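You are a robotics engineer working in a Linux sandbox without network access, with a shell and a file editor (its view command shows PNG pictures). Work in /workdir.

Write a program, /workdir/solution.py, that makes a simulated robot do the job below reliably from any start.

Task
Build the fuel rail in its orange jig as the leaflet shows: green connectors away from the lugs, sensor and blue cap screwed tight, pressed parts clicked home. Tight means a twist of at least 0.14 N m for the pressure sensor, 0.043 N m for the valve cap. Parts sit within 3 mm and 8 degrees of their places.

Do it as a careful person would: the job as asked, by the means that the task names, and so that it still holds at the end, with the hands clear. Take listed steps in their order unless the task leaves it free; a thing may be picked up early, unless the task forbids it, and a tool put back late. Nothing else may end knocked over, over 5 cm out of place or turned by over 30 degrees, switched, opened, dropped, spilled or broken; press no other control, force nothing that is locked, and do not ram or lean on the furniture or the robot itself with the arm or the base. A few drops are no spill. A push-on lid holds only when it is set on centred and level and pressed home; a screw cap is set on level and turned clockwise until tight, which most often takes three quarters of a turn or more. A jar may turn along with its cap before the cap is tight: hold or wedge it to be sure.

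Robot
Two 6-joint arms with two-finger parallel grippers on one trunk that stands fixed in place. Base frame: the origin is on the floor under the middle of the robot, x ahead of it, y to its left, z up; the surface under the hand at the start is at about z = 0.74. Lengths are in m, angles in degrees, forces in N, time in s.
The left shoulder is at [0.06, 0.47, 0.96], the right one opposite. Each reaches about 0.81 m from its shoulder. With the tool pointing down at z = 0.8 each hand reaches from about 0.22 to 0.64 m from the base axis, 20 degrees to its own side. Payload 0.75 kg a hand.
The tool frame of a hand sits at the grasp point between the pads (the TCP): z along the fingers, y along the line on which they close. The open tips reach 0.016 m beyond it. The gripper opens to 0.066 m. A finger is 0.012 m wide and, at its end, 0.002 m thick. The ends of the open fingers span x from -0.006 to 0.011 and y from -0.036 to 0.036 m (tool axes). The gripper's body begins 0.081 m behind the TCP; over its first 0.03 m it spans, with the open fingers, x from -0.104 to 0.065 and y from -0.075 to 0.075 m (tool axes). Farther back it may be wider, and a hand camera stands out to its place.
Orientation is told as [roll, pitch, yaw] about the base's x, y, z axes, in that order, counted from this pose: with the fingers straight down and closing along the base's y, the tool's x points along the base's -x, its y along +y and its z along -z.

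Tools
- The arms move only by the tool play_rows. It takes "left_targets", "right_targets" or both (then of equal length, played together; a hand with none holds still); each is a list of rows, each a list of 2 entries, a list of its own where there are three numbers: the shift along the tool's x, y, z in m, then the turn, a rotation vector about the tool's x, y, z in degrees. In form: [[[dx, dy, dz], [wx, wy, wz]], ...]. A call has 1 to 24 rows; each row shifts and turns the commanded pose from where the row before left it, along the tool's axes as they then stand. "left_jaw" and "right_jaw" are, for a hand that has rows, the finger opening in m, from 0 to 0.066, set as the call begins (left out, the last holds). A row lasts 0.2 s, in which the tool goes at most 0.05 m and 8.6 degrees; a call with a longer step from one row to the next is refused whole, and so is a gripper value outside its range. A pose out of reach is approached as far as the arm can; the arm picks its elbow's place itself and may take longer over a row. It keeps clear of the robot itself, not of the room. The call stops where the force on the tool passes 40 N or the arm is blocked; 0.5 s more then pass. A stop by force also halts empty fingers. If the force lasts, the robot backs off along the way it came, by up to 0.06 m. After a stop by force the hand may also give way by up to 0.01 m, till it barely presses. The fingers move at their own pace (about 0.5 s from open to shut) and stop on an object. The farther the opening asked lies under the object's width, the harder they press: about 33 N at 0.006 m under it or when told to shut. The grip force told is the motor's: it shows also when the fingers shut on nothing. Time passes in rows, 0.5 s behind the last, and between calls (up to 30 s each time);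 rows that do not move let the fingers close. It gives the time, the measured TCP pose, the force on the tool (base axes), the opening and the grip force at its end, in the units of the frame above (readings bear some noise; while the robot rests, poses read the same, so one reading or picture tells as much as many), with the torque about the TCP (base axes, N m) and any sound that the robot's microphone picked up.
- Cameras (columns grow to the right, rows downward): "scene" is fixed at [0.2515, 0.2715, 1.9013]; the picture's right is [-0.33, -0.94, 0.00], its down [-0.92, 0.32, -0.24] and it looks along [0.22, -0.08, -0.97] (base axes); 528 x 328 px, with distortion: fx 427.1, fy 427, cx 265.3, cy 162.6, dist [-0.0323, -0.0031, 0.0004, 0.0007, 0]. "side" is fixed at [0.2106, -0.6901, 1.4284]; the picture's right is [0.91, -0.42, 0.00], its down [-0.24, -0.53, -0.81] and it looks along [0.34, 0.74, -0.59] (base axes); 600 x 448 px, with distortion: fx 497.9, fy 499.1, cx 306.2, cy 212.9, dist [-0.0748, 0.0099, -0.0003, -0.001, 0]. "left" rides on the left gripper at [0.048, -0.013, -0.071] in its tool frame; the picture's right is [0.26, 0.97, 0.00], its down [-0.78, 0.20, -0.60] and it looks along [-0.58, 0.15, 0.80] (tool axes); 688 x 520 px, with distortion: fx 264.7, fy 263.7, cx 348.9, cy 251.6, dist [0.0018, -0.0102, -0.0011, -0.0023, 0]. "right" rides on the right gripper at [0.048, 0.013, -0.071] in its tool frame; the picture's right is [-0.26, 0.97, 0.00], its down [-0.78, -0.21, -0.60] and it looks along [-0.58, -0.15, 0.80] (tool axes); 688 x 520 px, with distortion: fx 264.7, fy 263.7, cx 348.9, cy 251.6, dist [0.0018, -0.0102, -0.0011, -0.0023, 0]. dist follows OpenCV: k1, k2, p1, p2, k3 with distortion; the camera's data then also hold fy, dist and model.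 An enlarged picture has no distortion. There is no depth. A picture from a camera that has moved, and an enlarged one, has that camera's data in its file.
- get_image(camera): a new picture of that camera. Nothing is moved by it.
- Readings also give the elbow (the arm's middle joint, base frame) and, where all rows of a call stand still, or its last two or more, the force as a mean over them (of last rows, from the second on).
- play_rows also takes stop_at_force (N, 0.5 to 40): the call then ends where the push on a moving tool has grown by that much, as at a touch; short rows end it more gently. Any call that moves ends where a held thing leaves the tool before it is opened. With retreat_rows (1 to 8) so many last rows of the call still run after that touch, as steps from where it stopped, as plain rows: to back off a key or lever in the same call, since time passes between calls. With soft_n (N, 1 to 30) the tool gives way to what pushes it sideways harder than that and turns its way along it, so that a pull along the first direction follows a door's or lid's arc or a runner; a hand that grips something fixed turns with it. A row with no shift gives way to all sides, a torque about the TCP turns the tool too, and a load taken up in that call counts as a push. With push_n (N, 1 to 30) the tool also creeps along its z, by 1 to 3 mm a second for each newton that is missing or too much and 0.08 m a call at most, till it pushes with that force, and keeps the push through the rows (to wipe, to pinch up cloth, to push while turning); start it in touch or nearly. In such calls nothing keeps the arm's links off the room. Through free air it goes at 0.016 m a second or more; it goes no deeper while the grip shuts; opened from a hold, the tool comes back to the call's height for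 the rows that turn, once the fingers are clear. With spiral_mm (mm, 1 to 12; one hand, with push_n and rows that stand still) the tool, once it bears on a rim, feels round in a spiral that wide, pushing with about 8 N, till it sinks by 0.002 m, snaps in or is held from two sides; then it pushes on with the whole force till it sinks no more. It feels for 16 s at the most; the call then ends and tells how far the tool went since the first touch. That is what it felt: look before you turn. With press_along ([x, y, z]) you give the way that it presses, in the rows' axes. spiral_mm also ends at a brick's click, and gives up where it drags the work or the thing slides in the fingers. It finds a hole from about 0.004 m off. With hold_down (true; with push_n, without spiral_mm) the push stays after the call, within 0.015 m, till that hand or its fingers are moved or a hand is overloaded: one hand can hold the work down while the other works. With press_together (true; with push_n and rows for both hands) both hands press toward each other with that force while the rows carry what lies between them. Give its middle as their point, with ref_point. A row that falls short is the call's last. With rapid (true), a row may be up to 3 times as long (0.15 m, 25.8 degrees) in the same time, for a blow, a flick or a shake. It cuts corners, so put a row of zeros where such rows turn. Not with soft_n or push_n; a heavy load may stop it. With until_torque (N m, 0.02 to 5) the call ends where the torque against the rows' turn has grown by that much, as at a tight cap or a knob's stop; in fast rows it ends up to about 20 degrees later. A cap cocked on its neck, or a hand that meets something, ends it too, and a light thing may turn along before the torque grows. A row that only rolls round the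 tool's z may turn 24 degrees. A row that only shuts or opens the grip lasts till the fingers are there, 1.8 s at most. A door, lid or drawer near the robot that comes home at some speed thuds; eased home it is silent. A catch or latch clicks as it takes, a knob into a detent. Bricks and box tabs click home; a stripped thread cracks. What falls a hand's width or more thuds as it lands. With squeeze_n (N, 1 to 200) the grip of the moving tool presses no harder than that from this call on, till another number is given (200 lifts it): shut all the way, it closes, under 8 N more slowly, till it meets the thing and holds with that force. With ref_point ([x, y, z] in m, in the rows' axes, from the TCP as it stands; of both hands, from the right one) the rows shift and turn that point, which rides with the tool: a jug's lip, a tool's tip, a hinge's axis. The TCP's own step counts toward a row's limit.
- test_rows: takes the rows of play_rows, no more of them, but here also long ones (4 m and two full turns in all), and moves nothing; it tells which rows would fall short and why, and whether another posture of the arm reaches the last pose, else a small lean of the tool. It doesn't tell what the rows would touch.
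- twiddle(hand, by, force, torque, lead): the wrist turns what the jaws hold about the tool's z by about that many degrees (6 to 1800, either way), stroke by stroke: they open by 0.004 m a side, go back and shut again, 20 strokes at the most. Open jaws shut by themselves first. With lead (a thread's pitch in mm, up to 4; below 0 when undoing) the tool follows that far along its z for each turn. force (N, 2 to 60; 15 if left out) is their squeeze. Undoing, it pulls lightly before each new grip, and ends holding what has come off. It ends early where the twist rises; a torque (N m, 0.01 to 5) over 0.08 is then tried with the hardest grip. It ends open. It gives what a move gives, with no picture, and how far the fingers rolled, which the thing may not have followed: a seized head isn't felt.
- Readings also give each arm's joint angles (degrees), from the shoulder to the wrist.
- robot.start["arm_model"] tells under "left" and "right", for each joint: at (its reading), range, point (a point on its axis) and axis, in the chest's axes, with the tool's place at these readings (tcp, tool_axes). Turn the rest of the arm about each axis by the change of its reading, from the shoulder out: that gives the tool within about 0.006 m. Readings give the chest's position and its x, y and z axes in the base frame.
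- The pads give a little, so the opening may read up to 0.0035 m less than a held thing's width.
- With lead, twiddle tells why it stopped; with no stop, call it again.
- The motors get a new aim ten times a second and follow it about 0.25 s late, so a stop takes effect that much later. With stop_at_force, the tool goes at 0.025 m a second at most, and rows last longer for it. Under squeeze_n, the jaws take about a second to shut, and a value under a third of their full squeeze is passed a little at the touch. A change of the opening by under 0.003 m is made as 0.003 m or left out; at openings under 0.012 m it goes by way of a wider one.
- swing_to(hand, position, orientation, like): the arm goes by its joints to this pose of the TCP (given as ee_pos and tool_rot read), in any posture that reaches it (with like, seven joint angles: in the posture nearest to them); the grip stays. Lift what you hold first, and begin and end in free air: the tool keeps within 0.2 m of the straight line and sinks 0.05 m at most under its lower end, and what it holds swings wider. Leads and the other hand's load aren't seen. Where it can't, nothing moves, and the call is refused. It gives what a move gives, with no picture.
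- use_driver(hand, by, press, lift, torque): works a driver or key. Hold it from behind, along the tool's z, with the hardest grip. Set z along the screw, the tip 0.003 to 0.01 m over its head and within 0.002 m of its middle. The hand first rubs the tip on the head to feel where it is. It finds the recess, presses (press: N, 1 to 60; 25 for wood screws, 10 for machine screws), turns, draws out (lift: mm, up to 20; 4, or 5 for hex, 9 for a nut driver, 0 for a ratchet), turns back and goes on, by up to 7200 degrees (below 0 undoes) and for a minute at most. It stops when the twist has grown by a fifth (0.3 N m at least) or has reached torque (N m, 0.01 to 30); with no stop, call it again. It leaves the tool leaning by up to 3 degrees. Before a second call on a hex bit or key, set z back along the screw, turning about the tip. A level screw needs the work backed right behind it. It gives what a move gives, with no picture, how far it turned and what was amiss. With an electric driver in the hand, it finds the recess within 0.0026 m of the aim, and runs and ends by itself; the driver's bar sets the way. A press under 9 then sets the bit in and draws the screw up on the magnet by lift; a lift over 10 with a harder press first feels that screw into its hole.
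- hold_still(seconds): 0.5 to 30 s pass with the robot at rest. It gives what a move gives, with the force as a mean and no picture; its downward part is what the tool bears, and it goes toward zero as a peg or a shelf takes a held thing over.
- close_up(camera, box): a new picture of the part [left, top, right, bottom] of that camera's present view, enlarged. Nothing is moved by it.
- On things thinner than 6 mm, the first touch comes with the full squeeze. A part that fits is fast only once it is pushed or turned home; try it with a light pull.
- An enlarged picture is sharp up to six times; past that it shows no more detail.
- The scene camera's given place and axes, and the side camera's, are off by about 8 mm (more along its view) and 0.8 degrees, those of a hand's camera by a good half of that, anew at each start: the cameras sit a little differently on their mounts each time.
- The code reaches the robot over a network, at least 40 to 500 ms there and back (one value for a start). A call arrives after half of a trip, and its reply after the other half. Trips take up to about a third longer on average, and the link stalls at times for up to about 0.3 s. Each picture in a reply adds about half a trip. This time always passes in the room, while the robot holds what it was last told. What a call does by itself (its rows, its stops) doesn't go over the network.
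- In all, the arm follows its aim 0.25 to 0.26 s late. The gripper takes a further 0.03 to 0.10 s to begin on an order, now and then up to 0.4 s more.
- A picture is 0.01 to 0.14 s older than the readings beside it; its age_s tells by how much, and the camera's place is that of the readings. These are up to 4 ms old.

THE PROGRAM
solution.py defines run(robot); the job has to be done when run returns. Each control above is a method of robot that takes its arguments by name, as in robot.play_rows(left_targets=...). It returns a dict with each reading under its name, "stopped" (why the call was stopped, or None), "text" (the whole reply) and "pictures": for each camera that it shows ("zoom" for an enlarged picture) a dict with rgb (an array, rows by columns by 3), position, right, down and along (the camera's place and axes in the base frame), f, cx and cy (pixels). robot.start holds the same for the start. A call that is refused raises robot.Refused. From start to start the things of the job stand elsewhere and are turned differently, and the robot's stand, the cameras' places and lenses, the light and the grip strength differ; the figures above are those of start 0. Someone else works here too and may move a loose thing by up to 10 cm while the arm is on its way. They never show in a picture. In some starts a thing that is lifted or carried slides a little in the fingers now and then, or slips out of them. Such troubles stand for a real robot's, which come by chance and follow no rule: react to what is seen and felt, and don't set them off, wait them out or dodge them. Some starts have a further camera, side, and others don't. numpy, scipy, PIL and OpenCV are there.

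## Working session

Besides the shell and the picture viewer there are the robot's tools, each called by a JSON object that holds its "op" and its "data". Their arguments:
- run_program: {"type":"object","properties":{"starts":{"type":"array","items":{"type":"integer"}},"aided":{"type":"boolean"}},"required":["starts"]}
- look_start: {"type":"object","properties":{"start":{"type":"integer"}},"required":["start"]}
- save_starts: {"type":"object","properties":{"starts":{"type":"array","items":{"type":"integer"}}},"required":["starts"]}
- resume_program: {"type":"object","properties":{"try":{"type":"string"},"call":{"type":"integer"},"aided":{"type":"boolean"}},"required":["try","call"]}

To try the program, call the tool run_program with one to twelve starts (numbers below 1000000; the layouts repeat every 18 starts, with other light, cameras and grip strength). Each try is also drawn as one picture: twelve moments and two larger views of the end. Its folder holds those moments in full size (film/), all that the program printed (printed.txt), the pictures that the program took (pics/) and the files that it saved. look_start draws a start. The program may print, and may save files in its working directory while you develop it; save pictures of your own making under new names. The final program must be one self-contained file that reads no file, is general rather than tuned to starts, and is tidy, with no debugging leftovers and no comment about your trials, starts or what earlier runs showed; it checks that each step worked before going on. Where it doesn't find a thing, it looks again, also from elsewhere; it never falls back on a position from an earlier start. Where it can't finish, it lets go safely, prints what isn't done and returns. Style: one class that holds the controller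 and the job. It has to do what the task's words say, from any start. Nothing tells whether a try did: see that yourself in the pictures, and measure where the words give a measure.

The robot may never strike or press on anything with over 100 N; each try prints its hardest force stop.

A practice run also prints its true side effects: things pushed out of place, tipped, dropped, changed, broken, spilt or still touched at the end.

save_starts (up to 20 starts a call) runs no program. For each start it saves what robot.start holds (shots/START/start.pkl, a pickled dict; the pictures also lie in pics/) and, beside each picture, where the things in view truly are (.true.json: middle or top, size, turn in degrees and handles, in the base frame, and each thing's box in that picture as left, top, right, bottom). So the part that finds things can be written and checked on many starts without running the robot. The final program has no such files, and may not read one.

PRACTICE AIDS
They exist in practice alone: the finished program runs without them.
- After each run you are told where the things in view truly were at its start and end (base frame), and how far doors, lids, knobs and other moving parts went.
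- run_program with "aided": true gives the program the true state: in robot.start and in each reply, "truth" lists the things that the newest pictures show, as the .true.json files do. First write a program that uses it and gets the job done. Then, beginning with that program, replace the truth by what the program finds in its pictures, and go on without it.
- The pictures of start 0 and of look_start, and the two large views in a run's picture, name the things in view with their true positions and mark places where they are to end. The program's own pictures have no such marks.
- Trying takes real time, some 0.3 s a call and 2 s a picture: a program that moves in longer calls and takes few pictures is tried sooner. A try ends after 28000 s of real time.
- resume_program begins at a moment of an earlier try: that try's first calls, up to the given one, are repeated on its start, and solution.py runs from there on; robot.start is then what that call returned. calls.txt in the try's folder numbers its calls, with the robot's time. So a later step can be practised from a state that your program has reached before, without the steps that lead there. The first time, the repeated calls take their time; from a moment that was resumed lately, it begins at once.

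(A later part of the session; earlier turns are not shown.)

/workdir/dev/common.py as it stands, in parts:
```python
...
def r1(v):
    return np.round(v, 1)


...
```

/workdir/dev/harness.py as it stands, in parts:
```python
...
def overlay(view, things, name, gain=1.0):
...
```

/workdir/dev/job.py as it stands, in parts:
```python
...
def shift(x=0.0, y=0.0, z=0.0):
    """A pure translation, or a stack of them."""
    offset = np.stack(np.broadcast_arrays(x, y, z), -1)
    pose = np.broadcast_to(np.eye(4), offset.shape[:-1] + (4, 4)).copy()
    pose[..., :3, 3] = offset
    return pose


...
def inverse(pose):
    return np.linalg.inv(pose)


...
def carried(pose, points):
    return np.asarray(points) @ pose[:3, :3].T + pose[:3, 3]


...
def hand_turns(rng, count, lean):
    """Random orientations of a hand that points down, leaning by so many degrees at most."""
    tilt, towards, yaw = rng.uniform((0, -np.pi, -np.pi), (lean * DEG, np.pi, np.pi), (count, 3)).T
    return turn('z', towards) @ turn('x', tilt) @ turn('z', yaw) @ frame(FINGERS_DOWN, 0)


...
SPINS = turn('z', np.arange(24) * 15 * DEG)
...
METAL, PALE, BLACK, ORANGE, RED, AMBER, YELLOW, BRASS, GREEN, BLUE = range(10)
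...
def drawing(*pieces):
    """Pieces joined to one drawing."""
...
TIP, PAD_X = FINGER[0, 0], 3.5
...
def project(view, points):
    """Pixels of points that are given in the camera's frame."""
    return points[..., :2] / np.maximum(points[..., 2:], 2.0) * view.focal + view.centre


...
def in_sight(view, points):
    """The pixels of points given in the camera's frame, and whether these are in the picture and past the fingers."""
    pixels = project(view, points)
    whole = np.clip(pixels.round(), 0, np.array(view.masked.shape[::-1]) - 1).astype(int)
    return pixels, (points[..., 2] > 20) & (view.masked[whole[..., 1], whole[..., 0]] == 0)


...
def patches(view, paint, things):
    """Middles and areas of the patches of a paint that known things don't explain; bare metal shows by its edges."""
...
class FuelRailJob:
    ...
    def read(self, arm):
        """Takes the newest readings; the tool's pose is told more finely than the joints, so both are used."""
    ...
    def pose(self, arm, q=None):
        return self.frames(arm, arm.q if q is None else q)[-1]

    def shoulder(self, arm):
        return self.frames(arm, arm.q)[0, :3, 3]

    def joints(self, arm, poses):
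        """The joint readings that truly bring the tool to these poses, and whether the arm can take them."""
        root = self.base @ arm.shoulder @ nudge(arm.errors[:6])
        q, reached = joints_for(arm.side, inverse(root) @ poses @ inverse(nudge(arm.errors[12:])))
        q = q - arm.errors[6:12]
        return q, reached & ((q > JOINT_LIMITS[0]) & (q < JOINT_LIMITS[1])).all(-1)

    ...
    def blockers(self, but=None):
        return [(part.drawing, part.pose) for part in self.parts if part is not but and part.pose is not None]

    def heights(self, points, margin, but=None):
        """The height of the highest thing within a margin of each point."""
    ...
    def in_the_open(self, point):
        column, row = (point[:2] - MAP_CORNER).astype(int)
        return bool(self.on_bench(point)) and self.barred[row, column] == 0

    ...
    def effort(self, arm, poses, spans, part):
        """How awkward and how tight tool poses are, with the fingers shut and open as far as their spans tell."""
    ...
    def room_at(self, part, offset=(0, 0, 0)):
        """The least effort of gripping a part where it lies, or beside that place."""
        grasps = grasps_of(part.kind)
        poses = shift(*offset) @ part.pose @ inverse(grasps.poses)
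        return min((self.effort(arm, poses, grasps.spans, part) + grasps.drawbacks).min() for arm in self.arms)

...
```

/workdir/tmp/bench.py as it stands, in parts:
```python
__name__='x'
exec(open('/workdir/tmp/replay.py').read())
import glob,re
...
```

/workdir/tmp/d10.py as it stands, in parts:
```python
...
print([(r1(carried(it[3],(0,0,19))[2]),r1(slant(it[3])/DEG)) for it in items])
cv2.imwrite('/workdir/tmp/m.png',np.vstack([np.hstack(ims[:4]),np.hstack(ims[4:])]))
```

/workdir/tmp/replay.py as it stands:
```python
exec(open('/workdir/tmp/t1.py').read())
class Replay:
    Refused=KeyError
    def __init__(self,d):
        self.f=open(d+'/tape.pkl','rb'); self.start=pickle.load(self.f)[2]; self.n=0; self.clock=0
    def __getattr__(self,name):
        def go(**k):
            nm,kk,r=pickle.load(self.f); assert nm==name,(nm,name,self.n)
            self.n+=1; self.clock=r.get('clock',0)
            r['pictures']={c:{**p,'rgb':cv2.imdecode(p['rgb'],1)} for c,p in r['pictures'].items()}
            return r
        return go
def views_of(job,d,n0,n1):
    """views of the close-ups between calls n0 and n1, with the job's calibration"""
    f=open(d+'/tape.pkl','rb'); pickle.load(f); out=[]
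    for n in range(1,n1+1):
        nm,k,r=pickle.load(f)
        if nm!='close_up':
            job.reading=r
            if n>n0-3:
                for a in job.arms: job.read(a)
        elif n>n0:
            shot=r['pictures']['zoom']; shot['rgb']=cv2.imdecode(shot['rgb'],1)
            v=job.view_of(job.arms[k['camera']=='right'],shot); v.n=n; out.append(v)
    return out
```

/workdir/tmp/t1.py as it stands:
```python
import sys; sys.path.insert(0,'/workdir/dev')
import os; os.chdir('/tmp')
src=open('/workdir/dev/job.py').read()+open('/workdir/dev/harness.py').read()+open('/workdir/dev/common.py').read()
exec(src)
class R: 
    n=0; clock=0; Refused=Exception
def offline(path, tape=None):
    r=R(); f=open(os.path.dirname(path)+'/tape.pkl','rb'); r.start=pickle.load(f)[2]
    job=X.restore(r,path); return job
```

View /workdir/runs/060_start135/film.png

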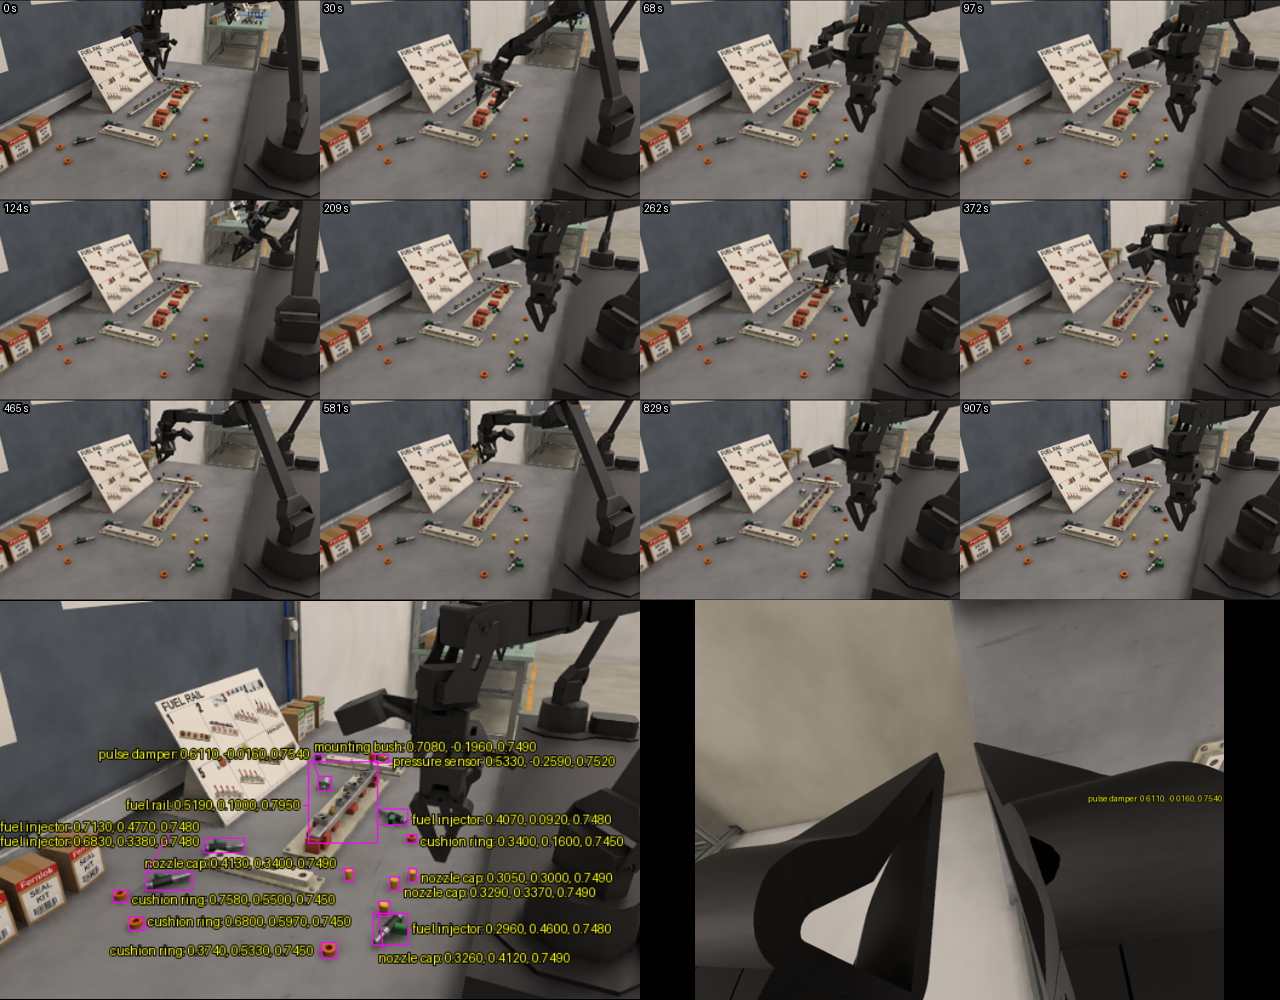

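View /workdir/runs/060_start132/film.png

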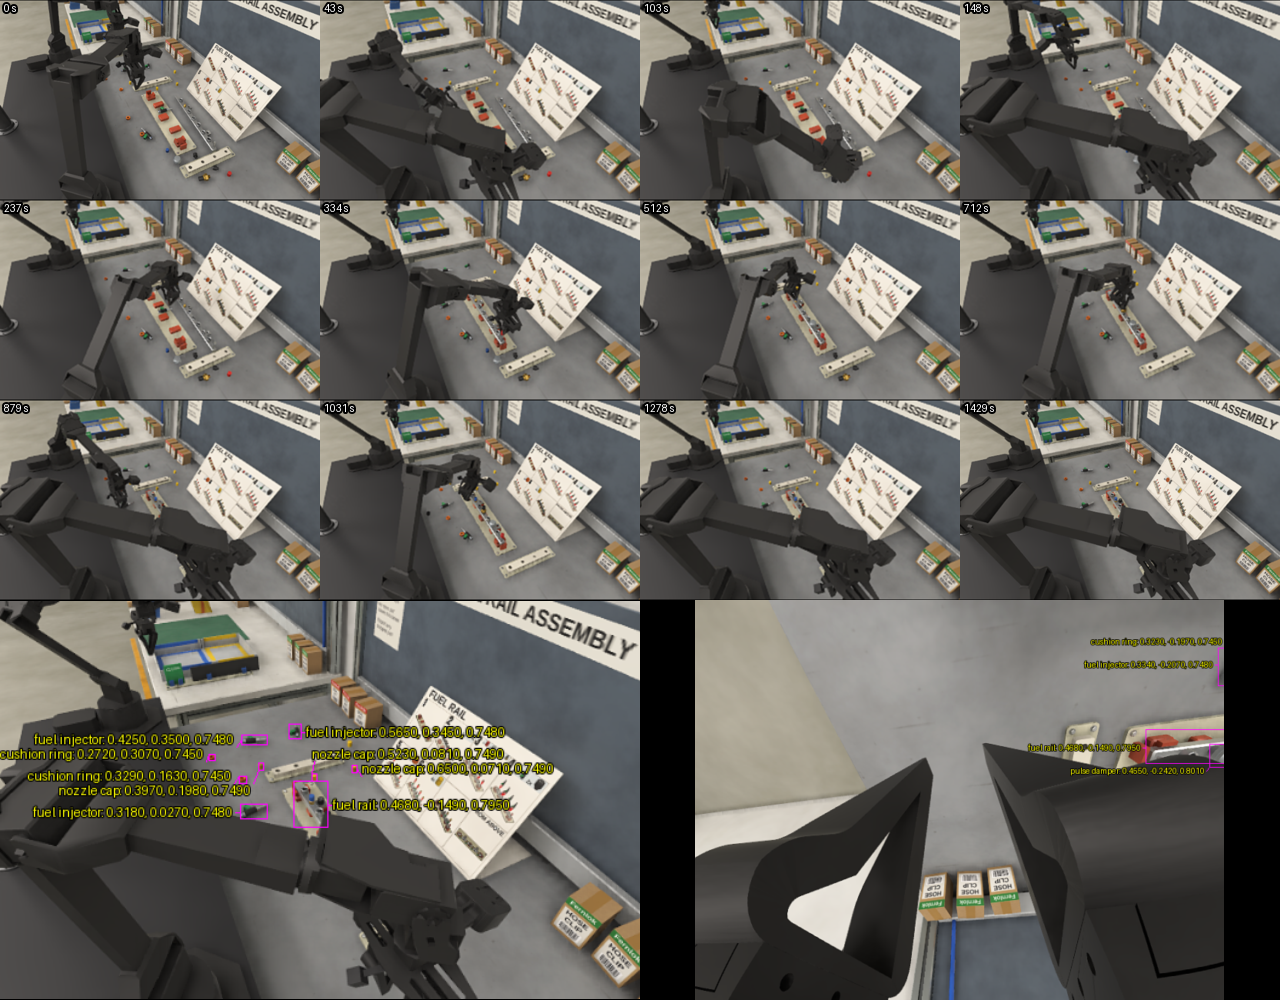

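```bash
cd /workdir; cat > tmp/x132.py <<'EOF'
exec(open('/workdir/tmp/replay.py').read())
d='/workdir/runs/060_start132'
job=offline(d+'/state0679.pkl')
views=views_of(job,d,398,679)
P=carried(job.base,(213,-6,749))
print('bush at',P, 'open', job.in_the_open(P))
ims=[]
for v in views:
    px,ok=in_sight(v,carried(inverse(v.pose),P[None]))
    if ok[0] and 0<px[0,0]<688 and 0<px[0,1]<520:
        im=overlay(v,[],None); cv2.circle(im,tuple(px[0].astype(int)),45,(0,255,0),1); cv2.putText(im,str(v.n),(10,30),0,1,(0,255,255),2)
        for x in (180,200):
            e=project(v,carried(inverse(v.pose)@job.base,np.array([(x,y,740) for y in range(-200,200,10)])))
            for p in e: cv2.circle(im,tuple(np.clip(p,-9,999).astype(int)),1,(0,0,255),-1)
        ims.append(im); print(v.n,v.arm.name,px.round(),[(np.round(p),round(a)) for p,a in patches(v,BLACK,job.blockers()) if np.linalg.norm(p-px[0])<200])
ims=ims[:9]+[np.zeros_like(ims[0])]*(9-len(ims[:9]))
cv2.imwrite('/workdir/tmp/m.png',cv2.resize(np.vstack([np.hstack(ims[k:k+3]) for k in (0,3,6)]),None,fx=.65,fy=.65,interpolation=cv2.INTER_AREA))
EOF
python3 tmp/x132.py; cat > tmp/x135.py <<'EOF'
exec(open('/workdir/tmp/t1.py').read())
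job=offline('/workdir/runs/060_start135/state0351.pkl')
part=[p for p in job.parts if p.kind=='damper'][0]
print(part.pose.round(2)); print([r1(job.shoulder(a)) for a in job.arms])
pts=carried(part.pose,part.drawing.skin)
print('barred along y', [int(job.heights(np.array([103.,y,0]),0,part)) for y in range(60,220,10)])
for way in SPINS[::2,:3,0]:
    sunk=[(job.heights(pts+g*way,0,part)>pts[:,2]+1).mean() for g in (0,8,20)]
    starts=hand_turns(job.rng,40000,52)
    starts[:,:3,3]=job.rng.choice(pts,40000)-job.rng.uniform(4,14,(40000,1))*way-starts[:,:3,:3]@(PAD_X,0,TIP)
    out=[]
    for arm in job.arms:
        poses=starts[job.joints(arm,starts)[1]&(starts[:,2,3]>0)][:1500]
        c=[job.effort(arm,shift(*g*way)@poses,(0,0),part) for g in (0,15,30)]
        out.append((len(poses),[int(np.isfinite(x).sum()) for x in c],int(np.isfinite(np.max(c,0)).sum())))
    print(way.round(1),np.round(sunk,2),out,[round(job.room_at(part,g*way),1) for g in (20,45)])
EOF
python3 tmp/x135.py
```

```text
bush at [-108.44 -242.59    9.  ] open True
400 left [[597. 105.]] [(array([619.,  66.]), 3651)]
401 left [[ 42. 111.]] []
405 right [[176. 218.]] [(array([332., 104.]), 57143)]
410 left [[514.  63.]] [(array([583.,  45.]), 3632)]
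413 left [[451. 135.]] [(array([351.,  63.]), 14722)]
433 left [[530. 485.]] [(array([621., 442.]), 4535)]
435 left [[639.  21.]] [(array([667.,  28.]), 213)]
436 left [[83. 28.]] []
441 left [[531. 161.]] [(array([365.,  73.]), 17614)]
460 right [[135. 262.]] [(array([202., 352.]), 29510)]
530 left [[242. 223.]] [(array([128., 213.]), 31643)]
533 left [[ 95. 151.]] []
552 left [[676. 320.]] []
553 left [[120. 322.]] []
587 left [[153. 334.]] []
602 left [[590. 372.]] [(array([612., 456.]), 6421)]
603 left [[ 35. 373.]] [(array([ 57., 192.]), 102), (array([ 54., 456.]), 7942)]
635 left [[141. 285.]] [(array([ 71., 256.]), 7635)]
647 left [[538. 115.]] [(array([457.,  51.]), 9535)]
[[ -0.65   0.18   0.74 103.34]
 [ -0.12  -0.98   0.13 103.92]
 [  0.75  -0.     0.66   1.91]
 [  0.     0.     0.     1.  ]]
[array([-372.4, -440.3,  219.8]), array([ 570.3, -449.5,  219.1])]
barred along y [0, 0, 0, 0, 0, 0, 0, 0, 0, 0, 0, 0, 0, 0, 0, 0]
[1. 0. 0.] [0.01 0.01 0.01] [(937, [24, 9, 0], 0), (1173, [10, 8, 9], 1)] [np.float64(inf), np.float64(3.1)]
[0.9 0.5 0. ] [0.01 0.01 0.01] [(1012, [13, 2, 0], 0), (1420, [12, 33, 81], 10)] [np.float64(4.7), np.float64(4.8)]
[0.5 0.9 0. ] [0.01 0.01 0.01] [(1087, [14, 4, 0], 0), (1500, [4, 31, 55], 1)] [np.float64(9.7), np.float64(10.0)]
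[0. 1. 0.] [0.01 0.01 0.01] [(976, [7, 6, 2], 0), (1500, [10, 16, 13], 0)] [np.float64(inf), np.float64(inf)]
[-0.5  0.9  0. ] [0.01 0.01 0.01] [(749, [3, 12, 16], 0), (1500, [15, 8, 9], 0)] [np.float64(inf), np.float64(inf)]
[-0.9  0.5  0. ] [0.01 0.01 0.01] [(524, [1, 7, 29], 1), (1500, [18, 13, 5], 0)] [np.float64(inf), np.float64(inf)]
[-1.  0.  0.] [0.01 0.01 0.01] [(378, [0, 0, 1], 0), (1500, [35, 10, 3], 0)] [np.float64(inf), np.float64(inf)]
[-0.9 -0.5  0. ] [0.01 0.01 0.01] [(315, [3, 1, 0], 0), (1500, [44, 11, 1], 0)] [np.float64(inf), np.float64(inf)]
[-0.5 -0.9  0. ] [0.01 0.01 0.01] [(312, [2, 1, 0], 0), (1278, [44, 2, 0], 0)] [np.float64(inf), np.float64(inf)]
[-0. -1.  0.] [0.01 0.01 0.01] [(377, [4, 0, 0], 0), (1035, [22, 0, 0], 0)] [np.float64(inf), np.float64(inf)]
[ 0.5 -0.9  0. ] [0.01 0.01 0.01] [(506, [10, 1, 0], 0), (927, [11, 0, 0], 0)] [np.float64(inf), np.float64(inf)]
[ 0.9 -0.5  0. ] [0.01 0.01 0.01] [(732, [17, 3, 2], 0), (1062, [13, 2, 2], 0)] [np.float64(10.8), np.float64(4.2)]
```

View /workdir/tmp/m.png

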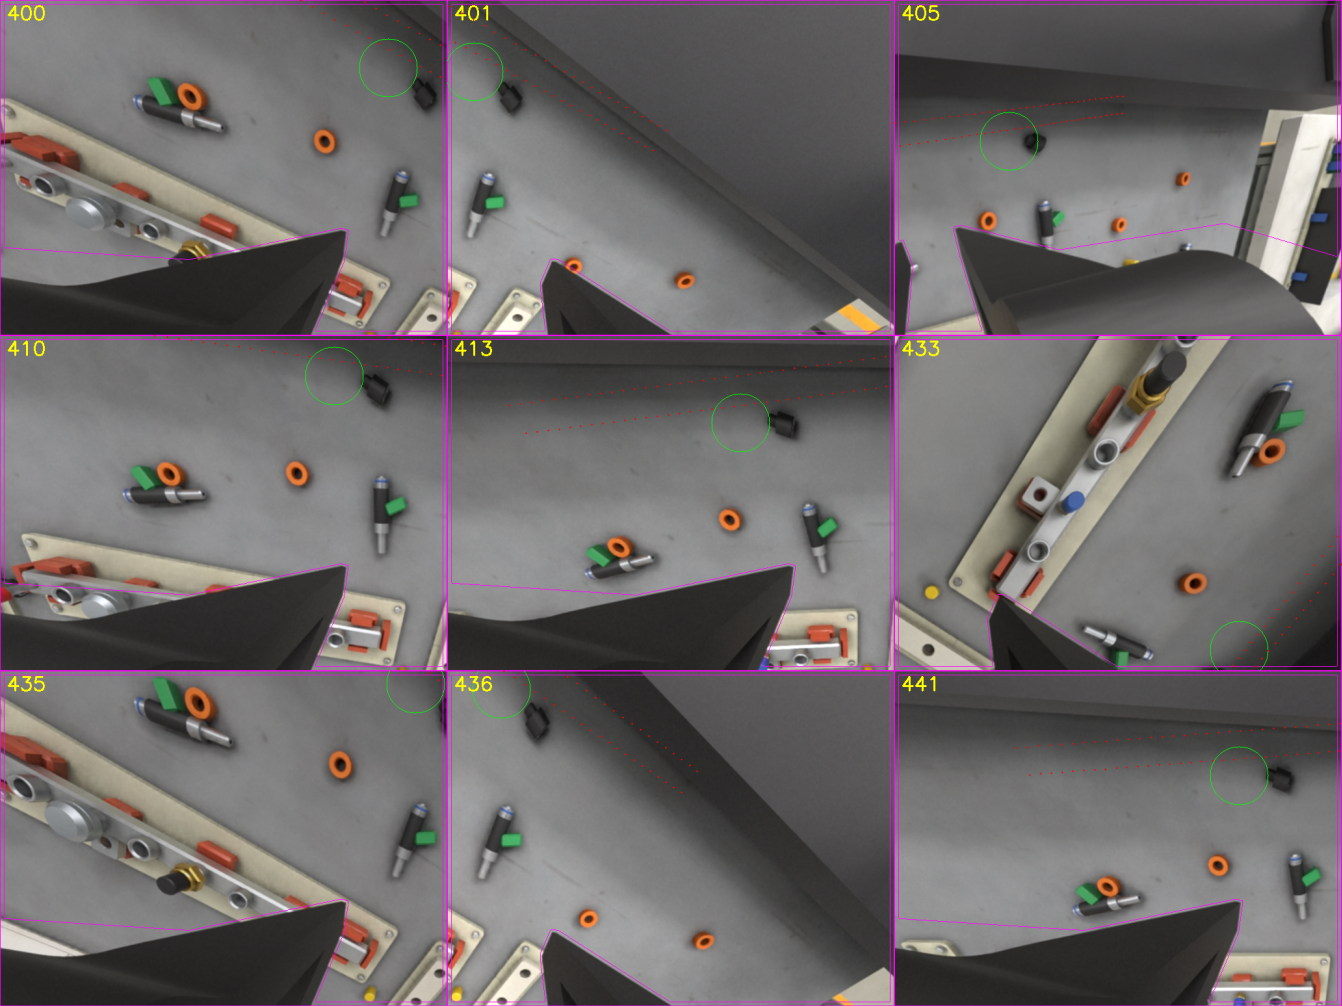

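```bash
cd /workdir; ls; wc -l src/*; cat src/f_find.py
```

```text
build.py
dev
mont.py
pics
runs
shots
solution.py
src
src_bak1
src_bak10
src_bak2
src_bak3
src_bak4
src_bak5
src_bak6
src_bak7
src_bak8
src_bak9
start0
tmp
   177 src/a_base.py
   349 src/b_shapes.py
   300 src/c_vision.py
   458 src/d_control.py
    62 src/e_setup.py
   250 src/f_find.py
   258 src/g_handle.py
   461 src/h_fit.py
  2315 total

    # ------------------------------------------------------------ finding the parts

    def ground(self, point):
        """The height of what a loose part at this point rests on: the table or the plate of the jig."""
        return 8.0 if abs(point[0]) < 215 and abs(point[1] - 9) < 49 else 0.3

    def map_clutter(self, views):
        """Bars the back of the bench where no view has shown it bare; the leaflet there leans away from its foot."""
        cell, size = 4.0, self.bare.shape[::-1]
        to_base, corner = inverse(self.base @ shift(z=TABLE_HEIGHT)), np.array([140.0, -800.0])
        for view in (view for view in views if view.balanced):
            light, a, b = np.moveaxis(tones_of(view.photo), -1, 0)
            odd = ((light > 0.25) | (np.hypot(a, b) > 0.25)) & (silhouette(view, self.fixed + self.blockers()) == 0)
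            seen_from = Record(**{**vars(view), 'pose': to_base @ view.pose})
            odd, shown = plan_view(seen_from, np.float32(odd), 0.0, corner, size, cell)
            odd = cv2.morphologyEx(np.uint8(shown & (odd > 0.5)), cv2.MORPH_CLOSE, square(5)) | ~shown
            self.bare |= shown & (cv2.morphologyEx(odd, cv2.MORPH_OPEN, square(9)) == 0)
        x = corner[0] + cell * np.arange(size[0])
        clutter = cv2.morphologyEx(np.uint8(~self.bare), cv2.MORPH_OPEN, square(7)) > 0
        barred = np.maximum.accumulate((clutter & (x > to_base[0, 3] + 170)) | (x > 810), axis=1)
        heights = np.uint8(np.minimum(barred * (15 + 2 * cell * np.cumsum(barred, axis=1)), 255))
        heights[:, 0], heights[:, 1:11] = 200, 130
        to_map = shift(*-MAP_CORNER) @ inverse(to_base) @ shift(*corner) @ np.diag([cell, cell, 1, 1])
        self.barred = cv2.warpAffine(heights, to_map[:2, [0, 1, 3]], MAP_SIZE[::-1], flags=cv2.INTER_NEAREST,
                                     borderMode=cv2.BORDER_REPLICATE)
        self.maps = {}

    def in_the_open(self, point):
        column, row = (point[:2] - MAP_CORNER).astype(int)
        return bool(self.on_bench(point)) and self.barred[row, column] == 0

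    def fallen_rails(self, view, pixel):
        """The poses, with the mark at this pixel, in which the rail may have come down on what is under it."""
        shape, mark = DRAWINGS['rail'], MARKS['rail'][1]
        yaws, rolls, pitches = np.mgrid[-35:36:2.5, 0:360:20, -12:13:2] * DEG
        poses = turn('z', self.rail_heading + yaws) @ turn('y', pitches) @ turn('x', rolls)
        heights = np.full(yaws.shape, 30.0)
        for _ in range(4):
            poses[..., :3, 3] = on_level(view, pixel, heights[..., None]) - poses[..., :3, :3] @ mark
            heights -= [self.headroom(row, shape.skin[::6], 0) for row in poses]
        lowest = (poses @ shift(z=12))[..., 2, 3].argmin(-1)
        poses = np.take_along_axis(poses, lowest[..., None, None, None], 2).reshape(-1, 4, 4)
        return list(poses[poses[:, 2, 3] < 75])

    def guesses(self, kind, view, pixel):
        """The least misfit, and the likeliest poses, of a resting part whose mark is at this pixel."""
        shape, mark = DRAWINGS[kind], MARKS[kind][1]
        poses = self.fallen_rails(view, pixel) if kind == 'rail' and self.rail_heading is not None else []
        for pose in resting_turns(kind):
            lowest, anchor = carried(pose, shape.corners)[:, 2].min(), carried(pose, mark)
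            spot = on_level(view, pixel, anchor[2] - lowest)
            spot = on_level(view, pixel, anchor[2] - lowest + self.ground(spot))
            poses.append(shift(*(spot - anchor)) @ pose)
        slid = [slide(view, shape, pose, 15 if kind == 'damper' else 7) for pose in poses]
        misfits, poses = zip(*sorted(slid, key=lambda guess: guess[0]))
        attitudes = np.unique([pose[2, :3].round(2) for pose in poses], axis=0, return_index=True)[1]
        likeliest = sorted({0, 1, 2, 3, *(() if kind == 'rail' else attitudes)})
        return misfits[0] + 0.4 * (1 - showing(view, shape, poses[0])), [poses[k] for k in likeliest if k < len(poses)]

    def recognise(self, kind, view, guesses, views):
        """The best fit, in all the views, that grows from guesses made in one of them."""
        shape, best, blockers = DRAWINGS[kind], Record(merit=0.0), self.fixed + self.blockers()
        for guess in guesses:
            doubt, pose = self.rest_doubt(guess, 3), guess
            if kind == 'rail' and self.rail_heading is not None:
                doubt = scatter(4, (10, 1.5, 1.5))
                pose = search(view, shape, guess, doubt, self.rng)
            pose = refine([view], shape, pose, doubt, (3, 2, 1.5), self.fixed).pose
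            others = [other for other in views if showing(other, shape, pose) > 0.2]
            fit = refine(others, shape, pose, doubt, (4, 3, 2, 1.5, 1, 1), self.fixed, guess)
            share, count = agreement(others, shape, fit.pose, blockers)
            fit.merit = share * min(1, 0.55 + 0.3 * count) - 0.01 * fit.stray - 0.05 * (MARKS[kind][0] == METAL)
            best = max(best, fit, key=lambda option: option.merit)
        return best

    @staticmethod
    def rest_doubt(pose, height):
        """How far a resting part may be from a guess: one that stands is level, one that lies may lean."""
        standing = abs(pose[2, 2]) > 0.99
        doubt = scatter((3, 3, 0.3), (0.3, 0.3, 5)) if standing else scatter((3, 3, height), 7)
        to_part = adjoint(frame(pose[:3, :3].T, 0))
        return to_part @ doubt @ to_part.T

    def candidates(self, kind, views):
        """The patches in the views that may be a part of this kind, the best first."""
        paint, _, least, _ = MARKS[kind]
        found, screened = [], []
        for view in views:
            found += [Record(view=view, pixel=pixel, spot=on_level(view, pixel, 12.0), size=min(area / least, 3))
                      for pixel, area in patches(view, paint, self.blockers()) if least < area < 14 * least]
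        for patch in sorted(found, key=lambda option: -option.size * self.rng.uniform(1, 1.1)):
            near = [other.misfit for other in screened if np.linalg.norm(other.spot - patch.spot) < 15]
            if len(near) < 3 and min(near, default=1) > 0.3 and len(screened) < 100 and self.in_the_open(patch.spot):
                patch.misfit, patch.guesses = self.guesses(kind, patch.view, patch.pixel)
                screened.append(patch)
        return sorted([patch for patch in screened if patch.misfit < 0.8], key=lambda option: option.misfit)

    def find_parts(self, views, enough):
        """Gives lost parts the best fits in these views that have enough merit; doubtful ones get a close look."""
        def new(fit):
            middle = carried(fit.pose, DRAWINGS[kind].middle)
            return all(np.linalg.norm(carried(pose, shape.middle) - middle) > 8 for shape, pose in self.blockers())

        for kind in MARKS:
            lost, fits = [part for part in self.parts if part.kind == kind and part.pose is None], []
            for patch in self.candidates(kind, views) if lost else []:
                column, row = np.int32(patch.pixel)
                if lost and len(fits) < 16 and not silhouette(patch.view, self.blockers())[row, column]:
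                    fits.append(self.recognise(kind, patch.view, patch.guesses, views))
                    if fits[-1].merit > SURE and new(fits[-1]):
                        lost.pop().pose = levelled(kind, fits[-1].pose)
            for fit in sorted(fits, key=lambda option: -option.merit)[:COUNTS.get(kind, 1) + 2]:
                if lost and fit.merit > FAINT and new(fit):
                    lost[-1].pose = levelled(kind, fit.pose)
                    if fit.merit > enough or self.examine(self.look_at(lost[-1]), lost[-1], SURE):
                        lost.pop()
                    else:
                        lost[-1].pose = None

    def overlooks(self, arm, pose, points):
        """Which points the camera, with the tool at this pose, sees steeply and in the upper half of its picture."""
        camera = pose @ arm.camera
        sight = points - camera[:3, 3]
        pixels = project(self.lenses[arm.name], sight @ camera[:3, :3])
        return (abs(pixels - (344, 128)) < (325, 112)).all(1) & (unit(sight)[:, 2] < -0.72)

    def scan(self, around=None, reach=2000.0):
        """Views that show the bench, or the part of it round a point, twice over."""
        grid = np.meshgrid(np.arange(240, 790, 20), np.arange(-670, 680, 20), TABLE_HEIGHT)
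        cells = carried(self.base, np.stack(grid, -1).reshape(-1, 3))
        wanted = 2.0 * (np.linalg.norm(cells - (0 if around is None else around), axis=1) < reach)
        nearest = np.argmin([np.linalg.norm(cells - self.shoulder(arm), axis=1) for arm in self.arms], axis=0)
        views = []
        for k, arm in enumerate(self.arms):
            for _ in range(0 if arm.held else 9):
                own = np.flatnonzero((nearest == k) & (wanted > 0))
                if (wanted[own] ** 2).sum() < min(60, reach / 5):
                    break
                turns = hand_turns(self.rng, 1500, 35)
                poses = self.facing(arm, cells[self.rng.choice(own, len(turns))], 340, turns, -0.25)
                q, usable = self.joints(arm, poses)
                usable &= abs(q[:, 3]) < 90 * DEG
                usable[usable] = self.headroom(poses[usable], self.riders(arm), 30) > 30
                shown = np.reshape([self.overlooks(arm, pose, cells) for pose in poses[usable]], (-1, len(cells)))
                gains = shown @ (wanted ** 4 * np.where(nearest == k, 1, 0.5)) / (4 + abs(q[usable] - arm.q).max(1))
                if not gains.any():
                    break
                self.travel(arm, poses[usable][gains.argmax()])
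                wanted = np.maximum(wanted - shown[gains.argmax()], 0)
                views += [self.picture(arm, zoom=1.8, middle=(x, 0)) for x in (0, PICTURE[0])]
        return views

    def survey(self, around=None, reach=2000.0):
        views = self.scan(around, reach)
        for view in views:
            self.sight_jig(view)
        self.map_clutter(views)
        self.find_parts(views, LIKELY if around is None else SURE)

    def look_for(self, part):
        """Searches the bench round the place where a part has gone missing."""
        if part.kind == 'rail':
            self.rail_heading = heading(part.pose)
        spot, part.pose = carried(part.pose, part.drawing.middle) * (1, 1, 0), None
        for reach in (60 + part.drawing.radius, 160 + part.drawing.radius):
            if part.pose is None:
                self.survey(spot, reach)

    def follow(self, view, shape, poses, doubt, blockers):
        """The fit of a drawing that is expected near one of some poses; if it isn't there, the search is widened."""
        poses, best = np.reshape(poses, (-1, 4, 4)), Record(merit=-1.0)
        scale = view.focal / np.linalg.norm(carried(poses[0], shape.middle) - view.pose[:3, 3])
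        spins = next((SPIN_TRIALS[kind] for kind in SPIN_TRIALS if shape is DRAWINGS[kind]), (0,))
        to_middle = adjoint(shift(*-shape.middle))
        doubt = doubt + to_middle @ scatter(0, (0, 0, 4 * any(spins))) @ to_middle.T
        for spread, pose, spin in product((0, 2, 12), poses, spins):
            if best.merit > (CLEAR if spin else PLAIN):
                break
            pose = pose @ turn('z', spin * DEG)
            start = search(view, shape, pose, doubt * spread, self.rng, blockers) if spread else pose
            fit = refine([view], shape, start, doubt * max(spread / 2, 1), (0.8 * scale, 0.5 * scale, 3, 2, 1.5, 1.5),
                         blockers, pose)
            fit.merit = agreement([view], shape, fit.pose, blockers)[0] - 0.003 * spread - 0.0007 * abs(spin)
            best = max(best, fit, key=lambda option: option.merit)
        return best

    def framing(self, part, pose, margin):
        """Points that frame a part, or the middle of a long one, with a margin."""
        corners = part.drawing.corners
        low, high = np.maximum(corners.min(0), -80) - margin, np.minimum(corners.max(0), 80) + margin
        return carried(pose, block(*np.c_[low, high].ravel()))

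    def examine(self, arm, part, enough=LIKELY):
        """Mends a resting part's pose from a close view; tells whether it was there."""
        view, blockers = self.picture(arm, self.framing(part, part.pose, 8), 3), self.fixed + self.blockers(part)
        seats = [step.seat for step in self.steps if step.part is part]
        fit = self.follow(view, part.drawing, [part.pose] + seats, self.rest_doubt(part.pose, 0.8), blockers)
        if fit.merit < SURE and not seats:
            mark = project(view, carried(inverse(view.pose) @ fit.pose, MARKS[part.kind][1]))
            for guess in self.guesses(part.kind, view, mark)[1]:
                other = self.follow(view, part.drawing, guess, self.rest_doubt(guess, 0.8), blockers)
                fit = other if other.merit > max(fit.merit + 0.05, SURE) else fit
        if fit.merit > enough:
            part.pose = levelled(part.kind, fit.pose)
        return fit.merit > enough

    def covered(self, part, camera):
        """The share of a part's upper half that other parts hide from a camera."""
        points = carried(part.pose, part.drawing.skin[part.drawing.skin[:, 2] > part.drawing.middle[2]][::5])
        return np.any([hidden(shape, carried(inverse(pose), points), (inverse(pose) @ camera)[:3, 3])
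                       for shape, pose in self.fixed + self.blockers(part)], axis=0).mean()

    def look_at(self, part):
        """Takes a hand to where its camera has a free and slanting view of a part; gives that arm."""
        middle, options = carried(part.pose, part.drawing.middle), []
        for distance in (160, 260, 400):
            for arm in () if options else self.arms:
                poses = self.facing(arm, middle, distance, hand_turns(self.rng, 800, 50))
                q, usable = self.joints(arm, poses)
                usable &= self.headroom(poses, self.riders(arm), 20) > 15
                costs = strain(q) / 2 + 0.3 * abs(q - arm.q).max(1) + \
                    4 * abs(unit((poses @ arm.camera)[:, :3, 3] - middle)[:, 2] - 0.78)
                options += [(costs[k] + 10 * self.covered(part, poses[k] @ arm.camera), arm, poses[k])
                            for k in np.flatnonzero(usable)[:60]]
        _, arm, pose = min(options, key=lambda option: option[0])
        self.travel(arm, pose)
        return arm

    def follow_held(self, view, part, tool, adrift, blockers):
        """The fit of a held part, in a hand whose place is this uncertain; it may have swung round between the pads."""
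        pads, best = shift(PAD_X, 0, BITES[0][0]), Record(merit=-1.0)
        for swing in np.outer(np.arange(0, 57, 8 if part.kind == 'rail' else 28), (1, -1)).ravel()[1:]:
            in_hand = pads @ turn('y', swing * DEG) @ inverse(pads) @ part.in_hand
            to_middle = adjoint(shift(*-part.drawing.middle) @ inverse(in_hand) @ pads)
            doubt = to_middle @ (scatter((0.6, 0.3, 1.0), (1.5, 4.0, 2.0)) + scatter(adrift, 0)) @ to_middle.T
            fit = self.follow(view, part.drawing, tool @ in_hand, doubt, blockers)
            fit.merit += -0.06 if swing else 0.06
            best = max(best, fit, key=lambda option: option.merit)
            if best.merit > SURE:
                break
        return best

    def examine_held(self, arm, view):
        """Mends the pose of the part in the hand; tells whether it was seen."""
        part, tool = arm.held, view.pose @ inverse(arm.camera)
        fit = self.follow_held(view, part, tool, 0.0, self.blockers())
        if fit.merit > LIKELY:
            part.in_hand = inverse(tool) @ fit.pose
        return fit.merit > LIKELY
```

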